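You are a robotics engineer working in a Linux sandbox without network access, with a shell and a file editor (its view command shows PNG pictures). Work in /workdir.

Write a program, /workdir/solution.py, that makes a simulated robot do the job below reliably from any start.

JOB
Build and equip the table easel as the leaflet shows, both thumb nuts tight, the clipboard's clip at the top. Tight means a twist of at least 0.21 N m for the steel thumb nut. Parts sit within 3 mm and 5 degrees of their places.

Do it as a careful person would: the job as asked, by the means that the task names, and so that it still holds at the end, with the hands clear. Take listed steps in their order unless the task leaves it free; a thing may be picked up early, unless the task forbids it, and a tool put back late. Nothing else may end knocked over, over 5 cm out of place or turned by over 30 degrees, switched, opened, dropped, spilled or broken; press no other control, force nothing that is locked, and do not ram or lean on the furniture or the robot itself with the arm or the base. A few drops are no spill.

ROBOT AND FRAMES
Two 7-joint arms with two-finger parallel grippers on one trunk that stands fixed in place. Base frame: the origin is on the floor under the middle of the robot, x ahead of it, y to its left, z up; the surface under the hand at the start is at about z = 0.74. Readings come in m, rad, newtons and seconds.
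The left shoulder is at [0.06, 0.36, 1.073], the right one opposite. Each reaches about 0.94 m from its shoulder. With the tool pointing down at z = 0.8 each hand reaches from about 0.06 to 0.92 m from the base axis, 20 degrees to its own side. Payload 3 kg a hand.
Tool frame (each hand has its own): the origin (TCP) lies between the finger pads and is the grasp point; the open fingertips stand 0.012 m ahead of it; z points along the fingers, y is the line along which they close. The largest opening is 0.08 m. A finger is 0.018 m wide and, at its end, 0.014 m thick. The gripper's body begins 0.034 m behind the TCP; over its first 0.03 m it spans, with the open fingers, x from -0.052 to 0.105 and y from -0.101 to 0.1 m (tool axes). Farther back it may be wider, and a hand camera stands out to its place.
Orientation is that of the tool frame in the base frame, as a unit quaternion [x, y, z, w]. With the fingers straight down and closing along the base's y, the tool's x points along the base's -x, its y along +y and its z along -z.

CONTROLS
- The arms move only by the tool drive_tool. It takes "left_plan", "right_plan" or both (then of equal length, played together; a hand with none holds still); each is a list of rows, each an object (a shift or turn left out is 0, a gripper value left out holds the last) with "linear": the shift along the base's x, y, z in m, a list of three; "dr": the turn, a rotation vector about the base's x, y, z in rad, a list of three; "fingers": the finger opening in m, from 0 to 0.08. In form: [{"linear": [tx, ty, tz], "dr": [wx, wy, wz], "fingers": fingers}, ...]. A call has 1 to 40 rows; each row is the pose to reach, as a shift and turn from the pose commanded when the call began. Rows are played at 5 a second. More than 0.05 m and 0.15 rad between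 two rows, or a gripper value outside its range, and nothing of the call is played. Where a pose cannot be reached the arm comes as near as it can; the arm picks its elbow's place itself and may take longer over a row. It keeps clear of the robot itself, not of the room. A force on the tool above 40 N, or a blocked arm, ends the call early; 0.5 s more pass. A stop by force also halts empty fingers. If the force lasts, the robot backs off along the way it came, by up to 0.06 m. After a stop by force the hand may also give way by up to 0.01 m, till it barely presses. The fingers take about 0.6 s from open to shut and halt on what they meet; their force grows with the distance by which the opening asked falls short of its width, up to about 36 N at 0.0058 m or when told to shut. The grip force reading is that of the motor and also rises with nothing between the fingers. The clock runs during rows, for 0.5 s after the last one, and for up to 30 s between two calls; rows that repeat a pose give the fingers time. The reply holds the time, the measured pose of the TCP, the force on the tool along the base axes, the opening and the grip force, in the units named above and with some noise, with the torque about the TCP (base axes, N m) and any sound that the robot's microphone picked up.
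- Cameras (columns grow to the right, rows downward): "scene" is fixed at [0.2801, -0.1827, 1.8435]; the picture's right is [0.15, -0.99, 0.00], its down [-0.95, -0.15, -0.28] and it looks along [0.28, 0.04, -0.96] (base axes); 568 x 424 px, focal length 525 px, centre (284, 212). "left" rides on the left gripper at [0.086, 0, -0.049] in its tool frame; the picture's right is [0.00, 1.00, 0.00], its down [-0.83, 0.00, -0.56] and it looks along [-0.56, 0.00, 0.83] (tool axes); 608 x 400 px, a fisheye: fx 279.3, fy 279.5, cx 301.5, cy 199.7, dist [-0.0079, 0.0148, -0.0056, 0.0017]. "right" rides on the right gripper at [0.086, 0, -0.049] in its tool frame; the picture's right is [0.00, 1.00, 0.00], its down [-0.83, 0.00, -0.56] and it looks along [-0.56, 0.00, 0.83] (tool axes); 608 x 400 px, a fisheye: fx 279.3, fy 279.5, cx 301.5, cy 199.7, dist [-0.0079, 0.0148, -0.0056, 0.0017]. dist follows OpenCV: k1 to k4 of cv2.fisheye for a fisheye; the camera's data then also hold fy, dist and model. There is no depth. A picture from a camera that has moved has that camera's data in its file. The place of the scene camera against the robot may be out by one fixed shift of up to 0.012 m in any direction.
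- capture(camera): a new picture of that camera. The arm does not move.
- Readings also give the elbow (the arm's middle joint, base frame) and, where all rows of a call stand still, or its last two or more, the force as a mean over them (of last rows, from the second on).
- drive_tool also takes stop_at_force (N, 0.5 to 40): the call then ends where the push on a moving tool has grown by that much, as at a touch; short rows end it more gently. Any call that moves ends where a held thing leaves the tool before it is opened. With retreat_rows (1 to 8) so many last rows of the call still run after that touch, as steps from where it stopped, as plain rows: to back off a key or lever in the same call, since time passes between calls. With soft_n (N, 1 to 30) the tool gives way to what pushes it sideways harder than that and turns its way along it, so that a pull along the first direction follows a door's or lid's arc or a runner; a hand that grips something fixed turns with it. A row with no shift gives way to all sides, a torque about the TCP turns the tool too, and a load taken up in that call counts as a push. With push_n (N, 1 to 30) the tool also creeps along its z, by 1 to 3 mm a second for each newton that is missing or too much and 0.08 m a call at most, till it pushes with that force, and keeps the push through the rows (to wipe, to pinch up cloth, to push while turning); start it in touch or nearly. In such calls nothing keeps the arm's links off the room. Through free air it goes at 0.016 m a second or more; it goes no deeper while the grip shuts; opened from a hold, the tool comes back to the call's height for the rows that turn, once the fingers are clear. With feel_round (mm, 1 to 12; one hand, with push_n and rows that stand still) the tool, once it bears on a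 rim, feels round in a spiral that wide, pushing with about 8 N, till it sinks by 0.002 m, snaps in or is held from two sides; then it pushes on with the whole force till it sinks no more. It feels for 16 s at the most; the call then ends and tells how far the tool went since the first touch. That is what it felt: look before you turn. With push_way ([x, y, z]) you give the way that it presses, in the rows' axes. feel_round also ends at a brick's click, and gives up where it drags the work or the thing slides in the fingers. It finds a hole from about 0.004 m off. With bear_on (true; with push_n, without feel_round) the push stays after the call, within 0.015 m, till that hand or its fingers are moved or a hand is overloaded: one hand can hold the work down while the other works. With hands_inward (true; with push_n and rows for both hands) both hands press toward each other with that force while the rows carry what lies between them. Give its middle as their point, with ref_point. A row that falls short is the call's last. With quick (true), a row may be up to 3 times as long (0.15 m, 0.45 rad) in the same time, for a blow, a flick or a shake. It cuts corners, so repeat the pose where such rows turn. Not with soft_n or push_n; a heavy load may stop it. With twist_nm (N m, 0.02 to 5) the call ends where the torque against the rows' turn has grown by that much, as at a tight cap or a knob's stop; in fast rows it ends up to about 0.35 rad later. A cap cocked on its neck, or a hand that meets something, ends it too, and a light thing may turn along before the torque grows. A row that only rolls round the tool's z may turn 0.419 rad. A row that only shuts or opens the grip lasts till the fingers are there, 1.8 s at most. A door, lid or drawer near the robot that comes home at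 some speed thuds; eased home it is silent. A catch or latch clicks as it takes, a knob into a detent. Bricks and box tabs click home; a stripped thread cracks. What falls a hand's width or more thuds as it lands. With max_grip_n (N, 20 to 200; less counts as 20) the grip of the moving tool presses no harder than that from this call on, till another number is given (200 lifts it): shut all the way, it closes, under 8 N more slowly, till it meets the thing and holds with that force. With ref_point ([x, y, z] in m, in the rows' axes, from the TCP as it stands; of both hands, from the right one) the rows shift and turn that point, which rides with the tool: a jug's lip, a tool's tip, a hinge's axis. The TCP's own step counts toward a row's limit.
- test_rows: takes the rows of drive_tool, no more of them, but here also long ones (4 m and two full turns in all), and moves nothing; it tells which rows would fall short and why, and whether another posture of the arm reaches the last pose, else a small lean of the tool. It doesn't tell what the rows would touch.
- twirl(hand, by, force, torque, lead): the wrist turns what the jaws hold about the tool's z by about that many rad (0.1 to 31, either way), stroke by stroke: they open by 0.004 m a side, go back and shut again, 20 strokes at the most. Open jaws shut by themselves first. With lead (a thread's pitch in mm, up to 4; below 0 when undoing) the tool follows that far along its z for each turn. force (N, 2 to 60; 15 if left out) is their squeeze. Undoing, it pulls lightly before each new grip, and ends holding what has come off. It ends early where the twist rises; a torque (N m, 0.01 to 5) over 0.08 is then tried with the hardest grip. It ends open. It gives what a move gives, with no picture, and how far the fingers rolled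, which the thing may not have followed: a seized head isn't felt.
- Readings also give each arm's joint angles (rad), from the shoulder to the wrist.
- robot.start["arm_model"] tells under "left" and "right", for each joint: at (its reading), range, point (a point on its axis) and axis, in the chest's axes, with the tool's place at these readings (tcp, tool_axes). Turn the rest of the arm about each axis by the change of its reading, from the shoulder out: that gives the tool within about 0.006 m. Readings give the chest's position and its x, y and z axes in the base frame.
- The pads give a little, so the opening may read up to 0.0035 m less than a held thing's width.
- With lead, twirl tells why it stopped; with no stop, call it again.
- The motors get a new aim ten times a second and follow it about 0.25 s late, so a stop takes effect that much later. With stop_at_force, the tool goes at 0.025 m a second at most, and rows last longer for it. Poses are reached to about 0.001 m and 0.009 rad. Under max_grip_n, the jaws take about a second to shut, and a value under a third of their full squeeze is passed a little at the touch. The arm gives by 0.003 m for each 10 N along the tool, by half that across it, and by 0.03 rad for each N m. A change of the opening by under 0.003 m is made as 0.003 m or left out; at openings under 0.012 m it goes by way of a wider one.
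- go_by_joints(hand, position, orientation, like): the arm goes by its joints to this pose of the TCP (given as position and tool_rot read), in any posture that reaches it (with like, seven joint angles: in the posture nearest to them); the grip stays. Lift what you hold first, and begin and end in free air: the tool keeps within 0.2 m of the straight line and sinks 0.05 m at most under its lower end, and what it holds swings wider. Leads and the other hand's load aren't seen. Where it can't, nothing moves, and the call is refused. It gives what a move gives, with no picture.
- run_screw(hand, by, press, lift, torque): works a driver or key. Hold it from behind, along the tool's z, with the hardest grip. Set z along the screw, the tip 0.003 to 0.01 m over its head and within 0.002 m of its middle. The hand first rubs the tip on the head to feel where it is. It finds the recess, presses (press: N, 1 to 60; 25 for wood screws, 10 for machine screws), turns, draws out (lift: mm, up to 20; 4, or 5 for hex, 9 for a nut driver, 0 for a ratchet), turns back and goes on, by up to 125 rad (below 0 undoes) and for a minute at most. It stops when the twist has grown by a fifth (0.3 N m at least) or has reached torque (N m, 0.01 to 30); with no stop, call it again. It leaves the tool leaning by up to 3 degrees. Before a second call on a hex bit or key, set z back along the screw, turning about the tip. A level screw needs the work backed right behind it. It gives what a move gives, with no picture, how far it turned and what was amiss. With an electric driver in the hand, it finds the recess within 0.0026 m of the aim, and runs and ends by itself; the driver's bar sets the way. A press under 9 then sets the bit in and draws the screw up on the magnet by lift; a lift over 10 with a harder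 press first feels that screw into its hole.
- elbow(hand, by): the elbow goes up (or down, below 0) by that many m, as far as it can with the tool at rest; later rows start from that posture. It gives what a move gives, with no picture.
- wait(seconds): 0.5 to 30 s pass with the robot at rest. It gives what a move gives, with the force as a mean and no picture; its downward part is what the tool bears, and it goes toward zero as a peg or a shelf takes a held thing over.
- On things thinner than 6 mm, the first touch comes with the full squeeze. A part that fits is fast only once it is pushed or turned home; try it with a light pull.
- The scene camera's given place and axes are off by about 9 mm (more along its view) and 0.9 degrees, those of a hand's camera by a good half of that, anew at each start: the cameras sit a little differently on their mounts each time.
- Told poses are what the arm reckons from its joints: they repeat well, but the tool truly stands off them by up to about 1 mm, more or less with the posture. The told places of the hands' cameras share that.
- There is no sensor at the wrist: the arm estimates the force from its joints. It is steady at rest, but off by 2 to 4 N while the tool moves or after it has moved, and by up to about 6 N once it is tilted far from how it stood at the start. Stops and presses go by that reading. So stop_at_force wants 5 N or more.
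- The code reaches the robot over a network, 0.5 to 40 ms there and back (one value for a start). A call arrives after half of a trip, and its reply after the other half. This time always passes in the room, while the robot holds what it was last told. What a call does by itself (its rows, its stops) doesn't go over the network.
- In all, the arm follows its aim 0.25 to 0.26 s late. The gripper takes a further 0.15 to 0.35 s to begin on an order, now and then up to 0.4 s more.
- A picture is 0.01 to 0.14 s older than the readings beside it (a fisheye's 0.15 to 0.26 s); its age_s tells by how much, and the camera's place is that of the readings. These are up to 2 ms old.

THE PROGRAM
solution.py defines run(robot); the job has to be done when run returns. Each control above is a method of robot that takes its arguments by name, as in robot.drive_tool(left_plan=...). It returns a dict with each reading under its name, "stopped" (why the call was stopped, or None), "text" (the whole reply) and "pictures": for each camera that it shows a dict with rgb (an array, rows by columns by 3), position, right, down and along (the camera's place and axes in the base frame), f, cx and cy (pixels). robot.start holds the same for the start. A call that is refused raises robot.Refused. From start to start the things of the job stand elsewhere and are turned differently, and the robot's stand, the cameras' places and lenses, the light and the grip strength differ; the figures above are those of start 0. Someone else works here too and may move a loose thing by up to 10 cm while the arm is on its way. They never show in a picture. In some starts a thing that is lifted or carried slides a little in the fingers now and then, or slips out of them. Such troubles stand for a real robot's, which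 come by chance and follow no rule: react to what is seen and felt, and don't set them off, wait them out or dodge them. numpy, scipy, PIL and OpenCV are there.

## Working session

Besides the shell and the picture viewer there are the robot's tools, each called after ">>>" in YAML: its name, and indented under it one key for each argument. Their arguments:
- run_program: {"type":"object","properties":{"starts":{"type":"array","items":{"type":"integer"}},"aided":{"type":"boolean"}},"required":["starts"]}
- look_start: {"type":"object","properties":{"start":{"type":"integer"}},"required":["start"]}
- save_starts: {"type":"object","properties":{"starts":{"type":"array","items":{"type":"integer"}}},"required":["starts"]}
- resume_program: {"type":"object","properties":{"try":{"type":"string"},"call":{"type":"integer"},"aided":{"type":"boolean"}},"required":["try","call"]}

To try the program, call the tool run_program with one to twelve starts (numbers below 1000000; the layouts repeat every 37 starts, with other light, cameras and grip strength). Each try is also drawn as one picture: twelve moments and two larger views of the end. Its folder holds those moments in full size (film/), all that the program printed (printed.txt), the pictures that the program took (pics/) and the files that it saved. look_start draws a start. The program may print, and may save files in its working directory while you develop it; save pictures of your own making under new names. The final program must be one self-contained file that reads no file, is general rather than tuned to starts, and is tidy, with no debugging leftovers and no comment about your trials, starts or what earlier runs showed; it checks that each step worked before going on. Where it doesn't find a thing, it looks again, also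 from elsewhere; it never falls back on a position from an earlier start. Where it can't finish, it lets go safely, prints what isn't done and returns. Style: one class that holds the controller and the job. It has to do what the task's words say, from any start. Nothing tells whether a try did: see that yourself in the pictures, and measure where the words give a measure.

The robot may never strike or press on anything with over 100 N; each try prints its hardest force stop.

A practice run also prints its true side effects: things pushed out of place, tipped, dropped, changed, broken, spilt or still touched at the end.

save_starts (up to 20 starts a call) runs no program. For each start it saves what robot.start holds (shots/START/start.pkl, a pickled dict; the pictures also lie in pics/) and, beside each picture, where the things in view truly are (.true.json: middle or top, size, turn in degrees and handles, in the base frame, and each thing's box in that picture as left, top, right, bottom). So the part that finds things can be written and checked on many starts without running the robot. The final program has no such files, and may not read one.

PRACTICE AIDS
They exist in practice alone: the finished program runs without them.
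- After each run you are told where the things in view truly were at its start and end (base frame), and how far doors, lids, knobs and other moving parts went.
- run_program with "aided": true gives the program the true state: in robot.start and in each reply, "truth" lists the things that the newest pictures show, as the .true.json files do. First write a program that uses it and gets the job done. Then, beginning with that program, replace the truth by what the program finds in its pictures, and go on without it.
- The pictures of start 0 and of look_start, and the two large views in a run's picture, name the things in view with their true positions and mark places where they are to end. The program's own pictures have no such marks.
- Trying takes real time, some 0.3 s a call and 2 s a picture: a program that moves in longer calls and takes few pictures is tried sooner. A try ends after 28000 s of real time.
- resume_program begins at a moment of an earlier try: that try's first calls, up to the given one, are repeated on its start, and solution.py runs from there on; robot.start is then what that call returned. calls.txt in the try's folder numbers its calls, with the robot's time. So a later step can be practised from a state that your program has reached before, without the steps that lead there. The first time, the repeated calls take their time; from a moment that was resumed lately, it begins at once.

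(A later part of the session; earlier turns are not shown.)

>>> run_program:
  starts: [8,10,11,12,19,22,27,30,33,34,36,5]
  aided: true

```text
start 8: the program ran to its end; ended at 1484 s after 677 calls; force stops 0; side effects: none; picture: runs/036_start8/film.png
truly, at the start (base frame, m): black clamp bar middle [0.645, 0.2, 0.765], turned -90.0 degrees; lipped easel ledge middle [0.83, 0.2, 0.773], turned -90.0 degrees; easel cheek middle [0.64, -0.435, 0.802], turned -180.0 degrees; easel slat middle [0.705, 0.2, 0.764], turned -90.0 degrees; red stop peg middle [0.539, -0.361, 0.763], turned -31.0 degrees; nylon washer middle [0.667, 0.125, 0.751], turned -5.0 degrees; blue water cup middle [0.611, 0.324, 0.772], turned 3.0 degrees; easel cheek middle [0.57, -0.435, 0.802], turned -180.0 degrees; easel slat middle [0.766, 0.2, 0.764], turned -90.0 degrees; red stop peg middle [0.527, -0.297, 0.763], turned 118.0 degrees; nylon washer middle [0.549, 0.042, 0.751], turned -124.0 degrees; yellow water cup middle [0.587, 0.206, 0.772], turned 83.0 degrees; green low-tack tape middle [0.565, 0.11, 0.758], turned -90.0 degrees; sketch clipboard middle [0.77, -0.435, 0.771], turned -90.0 degrees; steel thumb nut middle [0.555, -0.085, 0.757], turned -90.0 degrees; steel thumb nut middle [0.555, -0.147, 0.757], turned -90.0 degrees
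truly, at the end (base frame, m): black clamp bar middle [0.828, -0.075, 0.787], turned -89.0 degrees; lipped easel ledge middle [0.635, -0.076, 0.809], turned -90.0 degrees; easel cheek middle [0.735, -0.006, 0.802], turned -90.0 degrees; easel slat middle [0.698, -0.076, 0.823], turned -90.0 degrees; red stop peg middle [0.757, -0.182, 0.855], turned -32.0 degrees; blue water cup middle [0.648, -0.24, 0.776], turned -72.0 degrees; easel cheek middle [0.736, -0.146, 0.802], turned -90.0 degrees; easel slat middle [0.76, -0.076, 0.845], turned -90.0 degrees; red stop peg middle [0.756, 0.031, 0.855], turned -48.0 degrees; nylon washer middle [0.828, -0.111, 0.795], turned 169.0 degrees; yellow water cup middle [0.723, -0.241, 0.776], turned 176.0 degrees; green low-tack tape middle [0.806, -0.24, 0.774], turned -15.0 degrees; sketch clipboard middle [0.692, -0.076, 0.838], turned -90.0 degrees; steel thumb nut middle [0.828, -0.111, 0.812], turned -155.0 degrees; steel thumb nut middle [0.828, -0.041, 0.812], turned 75.0 degrees; yellow painting smock middle [0.939, 0.482, 0.772], its own corners (two of the hem, then the upper outer ends) [[0.934, 0.561, 0.741], [0.944, 0.489, 0.741], [0.841, 0.433, 0.741], [1.016, 0.537, 0.741]], the middle of its top edge [0.917, 0.399, 0.745], 20% lying open
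The easel is built and equipped.

start 10: the program ran to its end; ended at 1045 s after 345 calls; force stops 0; side effects: none; picture: runs/036_start10/film.png
truly, at the start (base frame, m): black clamp bar middle [0.545, 0.15, 0.765], turned -90.0 degrees; lipped easel ledge middle [0.73, 0.15, 0.773], turned -90.0 degrees; easel cheek middle [0.54, -0.485, 0.802], turned -180.0 degrees; easel slat middle [0.605, 0.15, 0.764], turned -90.0 degrees; red stop peg middle [0.657, -0.362, 0.763], turned -170.0 degrees; nylon washer middle [0.637, 0.023, 0.751], turned -18.0 degrees; blue water cup middle [0.465, 0.24, 0.772], turned -90.0 degrees; easel cheek middle [0.47, -0.485, 0.802], turned -180.0 degrees; easel slat middle [0.666, 0.15, 0.764], turned -90.0 degrees; red stop peg middle [0.421, -0.286, 0.763], turned 149.0 degrees; nylon washer middle [0.545, 0.024, 0.751], turned -50.0 degrees; yellow water cup middle [0.475, 0.139, 0.772], turned 21.0 degrees; green low-tack tape middle [0.446, 0.021, 0.758], turned 45.0 degrees; sketch clipboard middle [0.67, -0.485, 0.771], turned -90.0 degrees; steel thumb nut middle [0.454, -0.076, 0.757], turned 178.0 degrees; steel thumb nut middle [0.423, -0.228, 0.757], turned 149.0 degrees
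truly, at the end (base frame, m): black clamp bar middle [0.729, -0.127, 0.787], turned -90.0 degrees; lipped easel ledge middle [0.535, -0.127, 0.809], turned -90.0 degrees; easel cheek middle [0.635, -0.058, 0.802], turned -90.0 degrees; easel slat middle [0.66, -0.128, 0.845], turned -90.0 degrees; red stop peg middle [0.656, -0.021, 0.855], turned -94.0 degrees; nylon washer middle [0.729, -0.163, 0.795], turned 11.0 degrees; blue water cup middle [0.465, 0.24, 0.772], turned -90.0 degrees; easel cheek middle [0.635, -0.197, 0.802], turned -90.0 degrees; easel slat middle [0.598, -0.127, 0.823], turned -90.0 degrees; red stop peg middle [0.599, -0.216, 0.772], turned -146.0 degrees; nylon washer middle [0.729, -0.093, 0.795], turned -80.0 degrees; yellow water cup middle [0.475, 0.139, 0.772], turned 21.0 degrees; green low-tack tape middle [0.446, 0.021, 0.758], turned 45.0 degrees; sketch clipboard middle [0.67, -0.485, 0.771], turned -90.0 degrees; steel thumb nut middle [0.728, -0.093, 0.812], turned -174.0 degrees; steel thumb nut middle [0.728, -0.163, 0.812], turned 159.0 degrees
giving up: a step failed too often
not done: right peg, clipboard, tape, yellow cup, blue cup

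start 11: the program ran to its end; ended at 1266 s after 607 calls; force stops 0; side effects: none; picture: runs/036_start11/film.png
truly, at the start (base frame, m): black clamp bar middle [0.645, 0.3, 0.765], turned -90.0 degrees; lipped easel ledge middle [0.83, 0.3, 0.773], turned -90.0 degrees; easel cheek middle [0.64, -0.335, 0.802], turned 180.0 degrees; easel slat middle [0.705, 0.3, 0.764], turned -90.0 degrees; red stop peg middle [0.613, -0.276, 0.763], turned -104.0 degrees; nylon washer middle [0.731, 0.319, 0.751], turned -10.0 degrees; blue water cup middle [0.502, 0.404, 0.769], turned 47.0 degrees; easel cheek middle [0.57, -0.335, 0.802], turned 180.0 degrees; easel slat middle [0.766, 0.3, 0.764], turned -90.0 degrees; red stop peg middle [0.568, -0.159, 0.768], turned -36.0 degrees; nylon washer middle [0.617, 0.185, 0.751], turned -3.0 degrees; yellow water cup middle [0.565, 0.302, 0.772], turned -90.0 degrees; green low-tack tape middle [0.565, 0.21, 0.758], turned -90.0 degrees; sketch clipboard middle [0.77, -0.335, 0.771], turned -90.0 degrees; steel thumb nut middle [0.533, 0.0, 0.757], turned -146.0 degrees; steel thumb nut middle [0.555, -0.047, 0.757], turned -90.0 degrees
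truly, at the end (base frame, m): black clamp bar middle [0.829, 0.023, 0.787], turned -90.0 degrees; lipped easel ledge middle [0.636, 0.023, 0.809], turned -90.0 degrees; easel cheek middle [0.736, 0.092, 0.802], turned -90.0 degrees; easel slat middle [0.699, 0.022, 0.823], turned -90.0 degrees; red stop peg middle [0.757, -0.085, 0.855], turned -103.0 degrees; nylon washer middle [0.829, 0.057, 0.795], turned -11.0 degrees; blue water cup middle [0.501, 0.404, 0.769], turned 47.0 degrees; easel cheek middle [0.736, -0.048, 0.802], turned -90.0 degrees; easel slat middle [0.761, 0.022, 0.845], turned -90.0 degrees; red stop peg middle [0.757, 0.129, 0.855], turned 72.0 degrees; nylon washer middle [0.829, -0.012, 0.795], turned -5.0 degrees; yellow water cup middle [0.628, 0.184, 0.774], turned -10.0 degrees; green low-tack tape middle [0.806, -0.142, 0.774], turned -105.0 degrees; sketch clipboard middle [0.692, 0.022, 0.838], turned -90.0 degrees; steel thumb nut middle [0.829, 0.057, 0.812], turned -114.0 degrees; steel thumb nut middle [0.829, -0.013, 0.812], turned -111.0 degrees
giving up: a step failed too often
not done: yellow cup, blue cup

start 12: the program crashed; ended at 1604 s after 894 calls; force stops 0; side effects: none; picture: runs/036_start12/film.png
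truly, at the start (base frame, m): black clamp bar middle [0.595, 0.2, 0.765], turned -90.0 degrees; lipped easel ledge middle [0.78, 0.2, 0.773], turned -90.0 degrees; easel cheek middle [0.59, -0.435, 0.802], turned -180.0 degrees; easel slat middle [0.655, 0.2, 0.764], turned -90.0 degrees; red stop peg middle [0.547, -0.345, 0.763], turned 115.0 degrees; nylon washer middle [0.691, 0.285, 0.751], turned -12.0 degrees; blue water cup middle [0.484, 0.331, 0.772], turned -141.0 degrees; easel cheek middle [0.52, -0.435, 0.802], turned -180.0 degrees; easel slat middle [0.716, 0.2, 0.764], turned -90.0 degrees; red stop peg middle [0.535, -0.239, 0.763], turned 99.0 degrees; nylon washer middle [0.5, 0.012, 0.751], turned 39.0 degrees; yellow water cup middle [0.513, 0.187, 0.772], turned -102.0 degrees; green low-tack tape middle [0.515, 0.11, 0.758], turned -90.0 degrees; sketch clipboard middle [0.72, -0.435, 0.771], turned -90.0 degrees; steel thumb nut middle [0.503, -0.098, 0.757], turned -70.0 degrees; steel thumb nut middle [0.518, -0.185, 0.757], turned -141.0 degrees
truly, at the end (base frame, m): black clamp bar middle [0.777, -0.061, 0.787], turned -90.0 degrees; lipped easel ledge middle [0.584, -0.059, 0.809], turned -90.0 degrees; easel cheek middle [0.684, 0.011, 0.802], turned -90.0 degrees; easel slat middle [0.671, -0.008, 0.832], turned -97.0 degrees; red stop peg middle [0.681, 0.097, 0.846], turned 125.0 degrees; nylon washer middle [0.777, -0.095, 0.795], turned 5.0 degrees; blue water cup middle [0.484, 0.331, 0.772], turned -141.0 degrees; easel cheek middle [0.684, -0.13, 0.802], turned -90.0 degrees; easel slat middle [0.637, -0.058, 0.819], turned -98.0 degrees; red stop peg middle [0.634, -0.314, 0.763], turned 17.0 degrees; nylon washer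 middle [0.777, -0.026, 0.795], turned -112.0 degrees; yellow water cup middle [0.513, 0.187, 0.772], turned -102.0 degrees; green low-tack tape middle [0.515, 0.11, 0.758], turned -90.0 degrees; sketch clipboard middle [0.72, -0.435, 0.771], turned -90.0 degrees; steel thumb nut middle [0.777, -0.025, 0.812], turned 157.0 degrees; steel thumb nut middle [0.777, -0.095, 0.812], turned -67.0 degrees
giving up (dev): not found: peg, slat
Traceback (most recent call last):
  File "solution.py", line 2435, in find_missing
    try: super().find_missing()
         ~~~~~~~~~~~~~~~~~~~~^^
  File "solution.py", line 1407, in find_missing
    raise RuntimeError("not found: " + ", ".join(sorted(self.missing())))
RuntimeError: not found: peg, slat

During handling of the above exception, another exception occurred:

Traceback (most recent call last):
  File "solution.py", line 2473, in run
    Dev(robot).run()
    ~~~~~~~~~~~~~~^^
  File "solution.py", line 2349, in run
    self.persist(lambda: self.advance(joint), lambda: self.next_joint() is not joint)
    ~~~~~~~~~~~~^^^^^^^^^^^^^^^^^^^^^^^^^^^^^^^^^^^^^^^^^^^^^^^^^^^^^^^^^^^^^^^^^^^^^
  File "solution.py", line 2312, in persist
    step()
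    ~~~~^^
  File "solution.py", line 2349, in <lambda>
    self.persist(lambda: self.advance(joint), lambda: self.next_joint() is not joint)
                         ~~~~~~~~~~~~^^^^^^^
  File "solution.py", line 2465, in advance
    return super().advance(joint)
           ~~~~~~~~~~~~~~~^^^^^^^
  File "solution.py", line 2238, in advance
    self.find_missing()
    ~~~~~~~~~~~~~~~~~^^
  File "solution.py", line 2439, in find_missing
    if s.nf>=1: print('giving up (dev):',e); raise KeyError('dev stop')
                                             ^^^^^^^^^^^^^^^^^^^^^^^^^^
KeyError: 'dev stop'

start 19: the program ran to its end; ended at 1373 s after 667 calls; force stops 1, the hardest at 40 N; side effects: none; picture: runs/036_start19/film.png
truly, at the start (base frame, m): black clamp bar middle [0.695, 0.15, 0.765], turned -90.0 degrees; lipped easel ledge middle [0.88, 0.15, 0.773], turned -90.0 degrees; easel cheek middle [0.69, -0.485, 0.802], turned 180.0 degrees; easel slat middle [0.755, 0.15, 0.764], turned -90.0 degrees; red stop peg middle [0.724, -0.378, 0.763], turned 82.0 degrees; nylon washer middle [0.602, -0.139, 0.751], turned 140.0 degrees; blue water cup middle [0.673, 0.297, 0.769], turned 9.0 degrees; easel cheek middle [0.62, -0.485, 0.802], turned 180.0 degrees; easel slat middle [0.816, 0.15, 0.764], turned -90.0 degrees; red stop peg middle [0.821, -0.348, 0.763], turned 68.0 degrees; nylon washer middle [0.731, 0.061, 0.751], turned 94.0 degrees; yellow water cup middle [0.597, 0.141, 0.772], turned 58.0 degrees; green low-tack tape middle [0.633, 0.052, 0.758], turned 132.0 degrees; sketch clipboard middle [0.82, -0.485, 0.771], turned -90.0 degrees; steel thumb nut middle [0.615, -0.079, 0.757], turned 83.0 degrees; steel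 thumb nut middle [0.618, -0.205, 0.757], turned -59.0 degrees
truly, at the end (base frame, m): black clamp bar middle [0.878, -0.126, 0.787], turned -90.0 degrees; lipped easel ledge middle [0.685, -0.127, 0.809], turned -90.0 degrees; easel cheek middle [0.785, -0.057, 0.802], turned -90.0 degrees; easel slat middle [0.748, -0.127, 0.823], turned -90.0 degrees; red stop peg middle [0.806, -0.019, 0.855], turned 83.0 degrees; blue water cup middle [0.673, 0.298, 0.769], turned 9.0 degrees; easel cheek middle [0.786, -0.196, 0.802], turned -90.0 degrees; easel slat middle [0.81, -0.126, 0.845], turned -90.0 degrees; red stop peg middle [0.807, -0.233, 0.855], turned 25.0 degrees; nylon washer middle [0.878, -0.161, 0.795], turned 95.0 degrees; yellow water cup middle [0.657, -0.587, 0.774], turned -180.0 degrees; green low-tack tape middle [0.857, -0.291, 0.774], turned 118.0 degrees; sketch clipboard middle [0.742, -0.128, 0.838], turned -90.0 degrees; steel thumb nut middle [0.879, -0.161, 0.812], turned 173.0 degrees; steel thumb nut middle [0.878, -0.091, 0.812], turned -105.0 degrees; yellow painting smock middle [0.989, 0.433, 0.77], its own corners (two of the hem, then the upper outer ends) [[0.984, 0.511, 0.741], [0.994, 0.439, 0.741], [0.891, 0.383, 0.741], [1.066, 0.487, 0.741]], the middle of its top edge [0.967, 0.349, 0.745], 21% lying open
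giving up: a step failed too often
not done: yellow cup, blue cup

start 22: the program crashed; ended at 360 s after 151 calls; force stops 0; side effects: none; picture: runs/036_start22/film.png
truly, at the start (base frame, m): black clamp bar middle [0.695, 0.15, 0.765], turned -90.0 degrees; lipped easel ledge middle [0.88, 0.15, 0.773], turned -90.0 degrees; easel cheek middle [0.69, -0.485, 0.802], turned -180.0 degrees; easel slat middle [0.755, 0.15, 0.764], turned -90.0 degrees; red stop peg middle [0.662, -0.426, 0.763], turned 116.0 degrees; nylon washer middle [0.709, 0.034, 0.751], turned -6.0 degrees; blue water cup middle [0.582, 0.242, 0.772], turned 55.0 degrees; easel cheek middle [0.62, -0.485, 0.802], turned -180.0 degrees; easel slat middle [0.816, 0.15, 0.764], turned -90.0 degrees; red stop peg middle [0.6, -0.32, 0.768], turned -90.0 degrees; nylon washer middle [0.601, -0.067, 0.751], turned -60.0 degrees; yellow water cup middle [0.615, 0.152, 0.772], turned -90.0 degrees; green low-tack tape middle [0.637, 0.045, 0.758], turned 7.0 degrees; sketch clipboard middle [0.82, -0.485, 0.771], turned -90.0 degrees; steel thumb nut middle [0.605, -0.135, 0.757], turned -90.0 degrees; steel thumb nut middle [0.586, -0.199, 0.757], turned -44.0 degrees
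truly, at the end (base frame, m): black clamp bar middle [0.695, 0.15, 0.765], turned -90.0 degrees; lipped easel ledge middle [0.88, 0.15, 0.773], turned -90.0 degrees; easel cheek middle [0.785, -0.057, 0.802], turned -90.0 degrees; easel slat middle [0.755, 0.15, 0.764], turned -90.0 degrees; red stop peg middle [0.662, -0.426, 0.763], turned 116.0 degrees; nylon washer middle [0.709, 0.034, 0.751], turned -6.0 degrees; blue water cup middle [0.582, 0.242, 0.772], turned 55.0 degrees; easel cheek middle [0.62, -0.486, 0.802], turned -180.0 degrees; easel slat middle [0.816, 0.15, 0.764], turned -90.0 degrees; red stop peg middle [0.6, -0.32, 0.768], turned -90.0 degrees; nylon washer middle [0.601, -0.067, 0.751], turned -60.0 degrees; yellow water cup middle [0.615, 0.152, 0.772], turned -90.0 degrees; green low-tack tape middle [0.637, 0.045, 0.758], turned 7.0 degrees; sketch clipboard middle [0.82, -0.485, 0.771], turned -90.0 degrees; steel thumb nut middle [0.605, -0.135, 0.757], turned -90.0 degrees; steel thumb nut middle [0.586, -0.199, 0.757], turned -44.0 degrees
giving up (dev): not found: cheek
Traceback (most recent call last):
  File "solution.py", line 2435, in find_missing
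    try: super().find_missing()
         ~~~~~~~~~~~~~~~~~~~~^^
  File "solution.py", line 1407, in find_missing
    raise RuntimeError("not found: " + ", ".join(sorted(self.missing())))
RuntimeError: not found: cheek

During handling of the above exception, another exception occurred:

Traceback (most recent call last):
  File "solution.py", line 2473, in run
    Dev(robot).run()
    ~~~~~~~~~~~~~~^^
  File "solution.py", line 2349, in run
    self.persist(lambda: self.advance(joint), lambda: self.next_joint() is not joint)
    ~~~~~~~~~~~~^^^^^^^^^^^^^^^^^^^^^^^^^^^^^^^^^^^^^^^^^^^^^^^^^^^^^^^^^^^^^^^^^^^^^
  File "solution.py", line 2312, in persist
    step()
    ~~~~^^
  File "solution.py", line 2349, in <lambda>
    self.persist(lambda: self.advance(joint), lambda: self.next_joint() is not joint)
                         ~~~~~~~~~~~~^^^^^^^
  File "solution.py", line 2465, in advance
    return super().advance(joint)
           ~~~~~~~~~~~~~~~^^^^^^^
  File "solution.py", line 2238, in advance
    self.find_missing()
    ~~~~~~~~~~~~~~~~~^^
  File "solution.py", line 2439, in find_missing
    if s.nf>=1: print('giving up (dev):',e); raise KeyError('dev stop')
                                             ^^^^^^^^^^^^^^^^^^^^^^^^^^
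KeyError: 'dev stop'

start 27: the program crashed; ended at 765 s after 285 calls; force stops 0; side effects: easel nut1 on the floor; smock is still touched; picture: runs/036_start27/film.png
truly, at the start (base frame, m): black clamp bar middle [0.595, 0.3, 0.765], turned -90.0 degrees; lipped easel ledge middle [0.78, 0.3, 0.773], turned -90.0 degrees; easel cheek middle [0.59, -0.335, 0.802], turned -180.0 degrees; easel slat middle [0.655, 0.3, 0.764], turned -90.0 degrees; red stop peg middle [0.473, -0.218, 0.763], turned -151.0 degrees; nylon washer middle [0.681, 0.274, 0.751], turned -22.0 degrees; blue water cup middle [0.485, 0.417, 0.772], turned -159.0 degrees; easel cheek middle [0.52, -0.335, 0.802], turned -180.0 degrees; easel slat middle [0.716, 0.3, 0.764], turned -90.0 degrees; red stop peg middle [0.488, -0.263, 0.763], turned -133.0 degrees; nylon washer middle [0.5, 0.146, 0.751], turned -43.0 degrees; yellow water cup middle [0.515, 0.302, 0.772], turned -90.0 degrees; green low-tack tape middle [0.486, 0.23, 0.758], turned -70.0 degrees; sketch clipboard middle [0.72, -0.335, 0.771], turned -90.0 degrees; steel thumb nut middle [0.521, 0.013, 0.757], turned 76.0 degrees; steel thumb nut middle [0.486, -0.087, 0.757], turned 162.0 degrees
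truly, at the end (base frame, m): black clamp bar middle [0.758, 0.004, 0.787], turned -92.0 degrees; lipped easel ledge middle [0.78, 0.3, 0.773], turned -90.0 degrees; easel cheek middle [0.668, 0.078, 0.802], turned -92.0 degrees; easel slat middle [0.655, 0.3, 0.764], turned -90.0 degrees; red stop peg middle [0.473, -0.218, 0.763], turned -151.0 degrees; nylon washer middle [0.76, 0.039, 0.795], turned 156.0 degrees; blue water cup middle [0.485, 0.417, 0.772], turned -159.0 degrees; easel cheek middle [0.662, -0.063, 0.802], turned -92.0 degrees; easel slat middle [0.716, 0.3, 0.764], turned -90.0 degrees; red stop peg middle [0.488, -0.263, 0.763], turned -133.0 degrees; nylon washer middle [0.757, -0.031, 0.795], turned 62.0 degrees; yellow water cup middle [0.515, 0.302, 0.772], turned -90.0 degrees; green low-tack tape middle [0.486, 0.23, 0.758], turned -70.0 degrees; sketch clipboard middle [0.72, -0.335, 0.771], turned -90.0 degrees; steel thumb nut middle [0.759, 0.039, 0.812], turned -83.0 degrees; yellow painting smock middle [0.888, 0.582, 0.768], its own corners (two of the hem, then the upper outer ends) [[0.884, 0.661, 0.741], [0.894, 0.589, 0.741], [0.791, 0.533, 0.741], [0.966, 0.637, 0.741]], the middle of its top edge [0.867, 0.498, 0.745], 21% lying open
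giving up (dev): not found: nut
Traceback (most recent call last):
  File "solution.py", line 2435, in find_missing
    try: super().find_missing()
         ~~~~~~~~~~~~~~~~~~~~^^
  File "solution.py", line 1407, in find_missing
    raise RuntimeError("not found: " + ", ".join(sorted(self.missing())))
RuntimeError: not found: nut

During handling of the above exception, another exception occurred:

Traceback (most recent call last):
  File "solution.py", line 2473, in run
    Dev(robot).run()
    ~~~~~~~~~~~~~~^^
  File "solution.py", line 2349, in run
    self.persist(lambda: self.advance(joint), lambda: self.next_joint() is not joint)
    ~~~~~~~~~~~~^^^^^^^^^^^^^^^^^^^^^^^^^^^^^^^^^^^^^^^^^^^^^^^^^^^^^^^^^^^^^^^^^^^^^
  File "solution.py", line 2312, in persist
    step()
    ~~~~^^
  File "solution.py", line 2349, in <lambda>
    self.persist(lambda: self.advance(joint), lambda: self.next_joint() is not joint)
                         ~~~~~~~~~~~~^^^^^^^
  File "solution.py", line 2465, in advance
    return super().advance(joint)
           ~~~~~~~~~~~~~~~^^^^^^^
  File "solution.py", line 2238, in advance
    self.find_missing()
    ~~~~~~~~~~~~~~~~~^^
  File "solution.py", line 2439, in find_missing
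    if s.nf>=1: print('giving up (dev):',e); raise KeyError('dev stop')
                                             ^^^^^^^^^^^^^^^^^^^^^^^^^^
KeyError: 'dev stop'

start 30: the program crashed; ended at 1039 s after 463 calls; force stops 0; side effects: none; picture: runs/036_start30/film.png
truly, at the start (base frame, m): black clamp bar middle [0.545, 0.25, 0.765], turned -90.0 degrees; lipped easel ledge middle [0.73, 0.25, 0.773], turned -90.0 degrees; easel cheek middle [0.54, -0.385, 0.802], turned -180.0 degrees; easel slat middle [0.605, 0.25, 0.764], turned -90.0 degrees; red stop peg middle [0.513, -0.247, 0.763], turned -102.0 degrees; nylon washer middle [0.485, 0.066, 0.751], turned 35.0 degrees; blue water cup middle [0.405, 0.315, 0.77], turned -149.0 degrees; easel cheek middle [0.47, -0.385, 0.802], turned -180.0 degrees; easel slat middle [0.666, 0.25, 0.764], turned -90.0 degrees; red stop peg middle [0.498, -0.289, 0.763], turned 48.0 degrees; nylon washer middle [0.441, 0.016, 0.751], turned -117.0 degrees; yellow water cup middle [0.488, 0.236, 0.772], turned 6.0 degrees; green low-tack tape middle [0.465, 0.16, 0.758], turned -90.0 degrees; sketch clipboard middle [0.67, -0.385, 0.771], turned -90.0 degrees; steel thumb nut middle [0.455, -0.035, 0.757], turned -90.0 degrees; steel thumb nut middle [0.407, -0.18, 0.752], turned -109.0 degrees
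truly, at the end (base frame, m): black clamp bar middle [0.727, -0.027, 0.787], turned -90.0 degrees; lipped easel ledge middle [0.535, -0.028, 0.809], turned -91.0 degrees; easel cheek middle [0.635, 0.043, 0.802], turned -90.0 degrees; easel slat middle [0.646, -0.028, 0.841], turned -80.0 degrees; red stop peg middle [0.623, 0.077, 0.842], turned -109.0 degrees; blue water cup middle [0.405, 0.315, 0.77], turned -149.0 degrees; easel cheek middle [0.634, -0.097, 0.802], turned -90.0 degrees; easel slat middle [0.597, -0.027, 0.824], turned -90.0 degrees; red stop peg middle [0.662, -0.133, 0.857], turned 57.0 degrees; nylon washer middle [0.728, 0.008, 0.795], turned 65.0 degrees; yellow water cup middle [0.488, 0.236, 0.772], turned 6.0 degrees; green low-tack tape middle [0.465, 0.16, 0.758], turned -90.0 degrees; sketch clipboard middle [0.591, -0.217, 0.806], turned -115.0 degrees; steel thumb nut middle [0.728, 0.008, 0.812], turned -156.0 degrees; steel thumb nut middle [0.728, -0.062, 0.812], turned -8.0 degrees; yellow painting smock middle [0.839, 0.532, 0.772], its own corners (two of the hem, then the upper outer ends) [[0.834, 0.611, 0.741], [0.844, 0.539, 0.741], [0.741, 0.483, 0.741], [0.916, 0.587, 0.741]], the middle of its top edge [0.817, 0.449, 0.745], 20% lying open
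giving up (dev): not found: clipboard
Traceback (most recent call last):
  File "solution.py", line 2435, in find_missing
    try: super().find_missing()
         ~~~~~~~~~~~~~~~~~~~~^^
  File "solution.py", line 1407, in find_missing
    raise RuntimeError("not found: " + ", ".join(sorted(self.missing())))
RuntimeError: not found: clipboard

During handling of the above exception, another exception occurred:

Traceback (most recent call last):
  File "solution.py", line 2473, in run
    Dev(robot).run()
    ~~~~~~~~~~~~~~^^
  File "solution.py", line 2349, in run
    self.persist(lambda: self.advance(joint), lambda: self.next_joint() is not joint)
    ~~~~~~~~~~~~^^^^^^^^^^^^^^^^^^^^^^^^^^^^^^^^^^^^^^^^^^^^^^^^^^^^^^^^^^^^^^^^^^^^^
  File "solution.py", line 2312, in persist
    step()
    ~~~~^^
  File "solution.py", line 2349, in <lambda>
    self.persist(lambda: self.advance(joint), lambda: self.next_joint() is not joint)
                         ~~~~~~~~~~~~^^^^^^^
  File "solution.py", line 2465, in advance
    return super().advance(joint)
           ~~~~~~~~~~~~~~~^^^^^^^
  File "solution.py", line 2238, in advance
    self.find_missing()
    ~~~~~~~~~~~~~~~~~^^
  File "solution.py", line 2439, in find_missing
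    if s.nf>=1: print('giving up (dev):',e); raise KeyError('dev stop')
                                             ^^^^^^^^^^^^^^^^^^^^^^^^^^
KeyError: 'dev stop'

start 33: the program ran to its end; ended at 1286 s after 594 calls; force stops 0; side effects: none; picture: runs/036_start33/film.png
truly, at the start (base frame, m): black clamp bar middle [0.645, 0.1, 0.765], turned -90.0 degrees; lipped easel ledge middle [0.83, 0.1, 0.773], turned -90.0 degrees; easel cheek middle [0.64, -0.535, 0.802], turned -180.0 degrees; easel slat middle [0.705, 0.1, 0.764], turned -90.0 degrees; red stop peg middle [0.829, -0.415, 0.763], turned 55.0 degrees; nylon washer middle [0.569, -0.09, 0.751], turned 44.0 degrees; blue water cup middle [0.501, 0.204, 0.769], turned 53.0 degrees; easel cheek middle [0.57, -0.535, 0.802], turned -180.0 degrees; easel slat middle [0.766, 0.1, 0.764], turned -90.0 degrees; red stop peg middle [0.521, -0.464, 0.763], turned -93.0 degrees; nylon washer middle [0.74, 0.1, 0.751], turned -79.0 degrees; yellow water cup middle [0.565, 0.102, 0.772], turned -90.0 degrees; green low-tack tape middle [0.565, 0.01, 0.758], turned -90.0 degrees; sketch clipboard middle [0.77, -0.535, 0.771], turned -90.0 degrees; steel thumb nut middle [0.534, -0.14, 0.757], turned 168.0 degrees; steel thumb nut middle [0.555, -0.247, 0.757], turned -90.0 degrees
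truly, at the end (base frame, m): black clamp bar middle [0.829, -0.175, 0.787], turned 91.0 degrees; lipped easel ledge middle [0.635, -0.175, 0.809], turned -90.0 degrees; easel cheek middle [0.735, -0.106, 0.802], turned -90.0 degrees; easel slat middle [0.698, -0.176, 0.823], turned -90.0 degrees; red stop peg middle [0.756, -0.068, 0.855], turned 159.0 degrees; nylon washer middle [0.828, -0.141, 0.795], turned -115.0 degrees; blue water cup middle [0.648, -0.341, 0.776], turned -164.0 degrees; easel cheek middle [0.736, -0.246, 0.802], turned -90.0 degrees; easel slat middle [0.76, -0.175, 0.845], turned -90.0 degrees; red stop peg middle [0.757, -0.282, 0.855], turned -78.0 degrees; nylon washer middle [0.828, -0.21, 0.795], turned -68.0 degrees; yellow water cup middle [0.724, -0.341, 0.776], turned -147.0 degrees; green low-tack tape middle [0.807, -0.34, 0.774], turned -105.0 degrees; sketch clipboard middle [0.692, -0.175, 0.838], turned -90.0 degrees; steel thumb nut middle [0.828, -0.141, 0.812], turned -87.0 degrees; steel thumb nut middle [0.828, -0.211, 0.812], turned -57.0 degrees
The easel is built and equipped.

start 34: the program ran to its end; ended at 897 s after 349 calls; force stops 0; side effects: none; picture: runs/036_start34/film.png
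truly, at the start (base frame, m): black clamp bar middle [0.595, 0.2, 0.765], turned -90.0 degrees; lipped easel ledge middle [0.78, 0.2, 0.773], turned -90.0 degrees; easel cheek middle [0.59, -0.435, 0.802], turned -180.0 degrees; easel slat middle [0.655, 0.2, 0.764], turned -90.0 degrees; red stop peg middle [0.561, -0.379, 0.763], turned 16.0 degrees; nylon washer middle [0.497, 0.261, 0.751], turned 4.0 degrees; blue water cup middle [0.455, 0.32, 0.77], turned 131.0 degrees; easel cheek middle [0.52, -0.435, 0.802], turned -180.0 degrees; easel slat middle [0.716, 0.2, 0.764], turned -90.0 degrees; red stop peg middle [0.626, -0.318, 0.763], turned -68.0 degrees; nylon washer middle [0.505, -0.025, 0.751], turned -90.0 degrees; yellow water cup middle [0.539, 0.186, 0.772], turned 95.0 degrees; green low-tack tape middle [0.515, 0.11, 0.758], turned -90.0 degrees; sketch clipboard middle [0.72, -0.435, 0.771], turned -90.0 degrees; steel thumb nut middle [0.505, -0.085, 0.757], turned -90.0 degrees; steel thumb nut middle [0.505, -0.147, 0.757], turned -90.0 degrees
truly, at the end (base frame, m): black clamp bar middle [0.779, -0.078, 0.787], turned -90.0 degrees; lipped easel ledge middle [0.585, -0.078, 0.809], turned -90.0 degrees; easel cheek middle [0.686, -0.008, 0.802], turned -90.0 degrees; easel slat middle [0.711, -0.078, 0.846], turned -91.0 degrees; red stop peg middle [0.636, -0.19, 0.772], turned 86.0 degrees; nylon washer middle [0.778, -0.114, 0.795], turned -68.0 degrees; blue water cup middle [0.454, 0.32, 0.769], turned 132.0 degrees; easel cheek middle [0.685, -0.148, 0.802], turned -90.0 degrees; easel slat middle [0.648, -0.078, 0.823], turned -90.0 degrees; red stop peg middle [0.708, 0.029, 0.855], turned -69.0 degrees; nylon washer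 middle [0.779, -0.043, 0.795], turned 29.0 degrees; yellow water cup middle [0.539, 0.186, 0.772], turned 95.0 degrees; green low-tack tape middle [0.515, 0.11, 0.758], turned -90.0 degrees; sketch clipboard middle [0.72, -0.435, 0.771], turned -90.0 degrees; steel thumb nut middle [0.778, -0.043, 0.812], turned 135.0 degrees; steel thumb nut middle [0.778, -0.113, 0.812], turned -38.0 degrees
giving up: a step failed too often
not done: right peg, clipboard, tape, yellow cup, blue cup

start 36: the program ran to its end; ended at 1109 s after 471 calls; force stops 0; side effects: none; picture: runs/036_start36/film.png
truly, at the start (base frame, m): black clamp bar middle [0.595, 0.2, 0.765], turned -90.0 degrees; lipped easel ledge middle [0.78, 0.2, 0.773], turned -90.0 degrees; easel cheek middle [0.59, -0.435, 0.802], turned 180.0 degrees; easel slat middle [0.655, 0.2, 0.764], turned -90.0 degrees; red stop peg middle [0.558, -0.344, 0.763], turned 111.0 degrees; nylon washer middle [0.505, 0.03, 0.751], turned -90.0 degrees; blue water cup middle [0.571, 0.328, 0.772], turned 3.0 degrees; easel cheek middle [0.52, -0.435, 0.802], turned 180.0 degrees; easel slat middle [0.716, 0.2, 0.764], turned -90.0 degrees; red stop peg middle [0.535, -0.276, 0.763], turned 180.0 degrees; nylon washer middle [0.586, 0.079, 0.751], turned 65.0 degrees; yellow water cup middle [0.51, 0.181, 0.772], turned -75.0 degrees; green low-tack tape middle [0.489, 0.091, 0.758], turned -83.0 degrees; sketch clipboard middle [0.72, -0.435, 0.771], turned -90.0 degrees; steel thumb nut middle [0.513, -0.021, 0.757], turned -21.0 degrees; steel thumb nut middle [0.467, -0.178, 0.757], turned -78.0 degrees
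truly, at the end (base frame, m): black clamp bar middle [0.777, -0.079, 0.787], turned -90.0 degrees; lipped easel ledge middle [0.585, -0.077, 0.809], turned -90.0 degrees; easel cheek middle [0.685, -0.008, 0.802], turned -90.0 degrees; easel slat middle [0.711, -0.078, 0.846], turned -90.0 degrees; red stop peg middle [0.707, -0.186, 0.855], turned 108.0 degrees; nylon washer middle [0.777, -0.043, 0.795], turned -16.0 degrees; blue water cup middle [0.596, -0.242, 0.776], turned 34.0 degrees; easel cheek middle [0.685, -0.148, 0.802], turned -90.0 degrees; easel slat middle [0.648, -0.078, 0.823], turned -90.0 degrees; red stop peg middle [0.706, 0.028, 0.855], turned 164.0 degrees; nylon washer middle [0.777, -0.113, 0.795], turned 66.0 degrees; yellow water cup middle [0.673, -0.241, 0.776], turned -177.0 degrees; green low-tack tape middle [0.754, -0.242, 0.774], turned -17.0 degrees; sketch clipboard middle [0.641, -0.078, 0.838], turned -90.0 degrees; steel thumb nut middle [0.778, -0.113, 0.812], turned -37.0 degrees; steel thumb nut middle [0.778, -0.043, 0.812], turned 86.0 degrees
The easel is built and equipped.

start 5: the program crashed; ended at 946 s after 400 calls; force stops 0; side effects: none; picture: runs/036_start5/film.png
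truly, at the start (base frame, m): black clamp bar middle [0.595, 0.25, 0.765], turned -90.0 degrees; lipped easel ledge middle [0.78, 0.25, 0.773], turned -90.0 degrees; easel cheek middle [0.59, -0.385, 0.802], turned 180.0 degrees; easel slat middle [0.655, 0.25, 0.764], turned -90.0 degrees; red stop peg middle [0.47, -0.205, 0.763], turned -12.0 degrees; nylon washer middle [0.538, 0.173, 0.751], turned -107.0 degrees; blue water cup middle [0.516, 0.399, 0.769], turned 81.0 degrees; easel cheek middle [0.52, -0.385, 0.802], turned 180.0 degrees; easel slat middle [0.716, 0.25, 0.764], turned -90.0 degrees; red stop peg middle [0.48, -0.277, 0.763], turned 151.0 degrees; nylon washer middle [0.483, 0.045, 0.751], turned -95.0 degrees; yellow water cup middle [0.515, 0.252, 0.772], turned -90.0 degrees; green low-tack tape middle [0.481, 0.155, 0.758], turned -92.0 degrees; sketch clipboard middle [0.72, -0.385, 0.771], turned -90.0 degrees; steel thumb nut middle [0.505, -0.035, 0.757], turned -90.0 degrees; steel thumb nut middle [0.514, -0.088, 0.757], turned -40.0 degrees
truly, at the end (base frame, m): black clamp bar middle [0.779, -0.027, 0.787], turned -90.0 degrees; lipped easel ledge middle [0.78, 0.25, 0.773], turned -90.0 degrees; easel cheek middle [0.685, 0.042, 0.802], turned -90.0 degrees; easel slat middle [0.655, 0.25, 0.764], turned -90.0 degrees; red stop peg middle [0.47, -0.205, 0.763], turned -12.0 degrees; nylon washer middle [0.778, 0.007, 0.795], turned 103.0 degrees; easel cheek middle [0.686, -0.097, 0.802], turned -90.0 degrees; easel slat middle [0.716, 0.25, 0.764], turned -90.0 degrees; red stop peg middle [0.48, -0.277, 0.763], turned 151.0 degrees; nylon washer middle [0.727, -0.038, 0.767], turned 70.0 degrees; yellow water cup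 middle [0.515, 0.252, 0.772], turned -90.0 degrees; green low-tack tape middle [0.481, 0.155, 0.758], turned -92.0 degrees; sketch clipboard middle [0.72, -0.385, 0.771], turned -90.0 degrees; steel thumb nut middle [0.505, -0.035, 0.757], turned -90.0 degrees; steel thumb nut middle [0.514, -0.088, 0.757], turned -41.0 degrees; easel base middle [0.682, -0.065, 0.779], turned -90.0 degrees
giving up (dev): too long
Traceback (most recent call last):
  File "solution.py", line 2473, in run
    Dev(robot).run()
    ~~~~~~~~~~~~~~^^
  File "solution.py", line 2349, in run
    self.persist(lambda: self.advance(joint), lambda: self.next_joint() is not joint)
    ~~~~~~~~~~~~^^^^^^^^^^^^^^^^^^^^^^^^^^^^^^^^^^^^^^^^^^^^^^^^^^^^^^^^^^^^^^^^^^^^^
  File "solution.py", line 2312, in persist
    step()
    ~~~~^^
  File "solution.py", line 2349, in <lambda>
    self.persist(lambda: self.advance(joint), lambda: self.next_joint() is not joint)
                         ~~~~~~~~~~~~^^^^^^^
  File "solution.py", line 2464, in advance
    if s.robot.n-s.n0>(330 if joint.kind=='nut' else 230) or s.robot.n>1250 and not STATE: print('giving up (dev): too long'); s.save('stop'); raise KeyError('dev stop')
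                                                                                                                                               ^^^^^^^^^^^^^^^^^^^^^^^^^^
KeyError: 'dev stop'
```

```bash
cd /workdir; ls; cat build.py; cat ev.sh pr.sh; wc -l src/*.py
```

```text
ba.py
base.py
build.py
cam.py
corr0.pkl
corr1.pkl
dev.py
devfoot.py
dr.sh
dry.py
e1.py
e10.py
e11.py
e12.py
e13.py
e14.py
e15.py
e2.py
e3.py
e4.py
e5.py
e9.py
ed.py
ev.sh
fake.py
hv.py
j1.py
j2.py
j3.py
j4.py
lg.py
m_clip.py
m_fing.py
m_hold.py
m_plate.py
m_things.py
metro.py
metro2.py
nuts.py
o4.txt
orth.py
pics
pr.sh
q1.py
q2.py
q3.py
q4.py
rows.py
rp.py
runs
shots
slips.py
solution.py
src
src_bak1
src_bak10
src_bak2
src_bak3
src_bak4
src_bak5
src_bak6
src_bak7
src_bak8
src_bak9
st.py
start0
stats.py
sv.py
t.py
t1.py
t10.py
t11.py
t12.py
t13.py
t14.py
t15.py
t2.py
t3.py
t4.py
t5.py
t6.py
t7.py
t8.py
t9.py
tab.py
tab2.py
tr.py
v
vt.py
x1.py
x2.py
x3.py
x_survey.py
xd.py
xd2.py
zv.py
import sys,glob,base64
fs=sorted(glob.glob('/workdir/src/*.py')); src=''
for f in fs:
    t=open(f).read().rstrip()+'\n'
    src+=t if not src else ('\n' if t.startswith('    ') else '\n\n')+t
for f in sys.argv[1:]:
    if f.endswith('.pkl'): src+='\nSTATE=%r\n'%base64.b64encode(open(f,'rb').read()).decode()
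    else: src+=open(f).read()
open('/workdir/solution.py','w').write(src); compile(src,'solution.py','exec'); print(src.count('\n'),'lines')
#!/bin/bash
# ev.sh RUN [from to]: main events
./pr.sh $1 ${2:-0} ${3:-99999} | grep "trouble\|shelve\|drag\|way \|felt\|SOUND\|giving\|REACH\|^== .*[kpre] TRUE\|^== .*nut" | sed 's/TRUE.*//; s/\[\[.*//; s/cpu=[0-9]* //; s/felt \(\[[^]]*\]\).*/felt \1/' | cut -c1-110 | uniq | tr '\n' ';' | sed 's/;== /; /g; s/  */ /g'; echo
#!/bin/bash
# pr.sh RUN [from] [to] [all]
d=$(ls -d runs/$1 runs/$1* 2>/dev/null | head -1); f=$d/trace.txt; [ -f $f ] || f=$d/printed.txt
awk -v a=${2:-0} -v b=${3:-99999} '{ if (match($0,/\[[0-9]+\]/)) n=substr($0,RSTART+1,RLENGTH-2)+0; if (n>=a && n<=b) print }' $f | if [ -z "$4" ]; then grep -v '^   \[[0-9]*\] [a-z ]* sup \(0\.[789]\|1\.\)' | grep -v 'torque grew\|sank and bears\|^chest\|^the .* tool went' | grep -v '\] \(error\|after\|turned\|seated\|sits\) '; else cat; fi | sed 's/; the commanded pose.*//; s/doubt.*//; s/  */ /g' | cut -c1-170
   219 src/a_geom.py
   120 src/b_parts.py
   244 src/c_vision.py
   159 src/c_vision2.py
   130 src/d_arm.py
   116 src/d_grips.py
    49 src/d_stances.py
   360 src/e_control.py
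   440 src/f_handle.py
   372 src/g_arrange.py
   139 src/h_job.py
  2348 total
```

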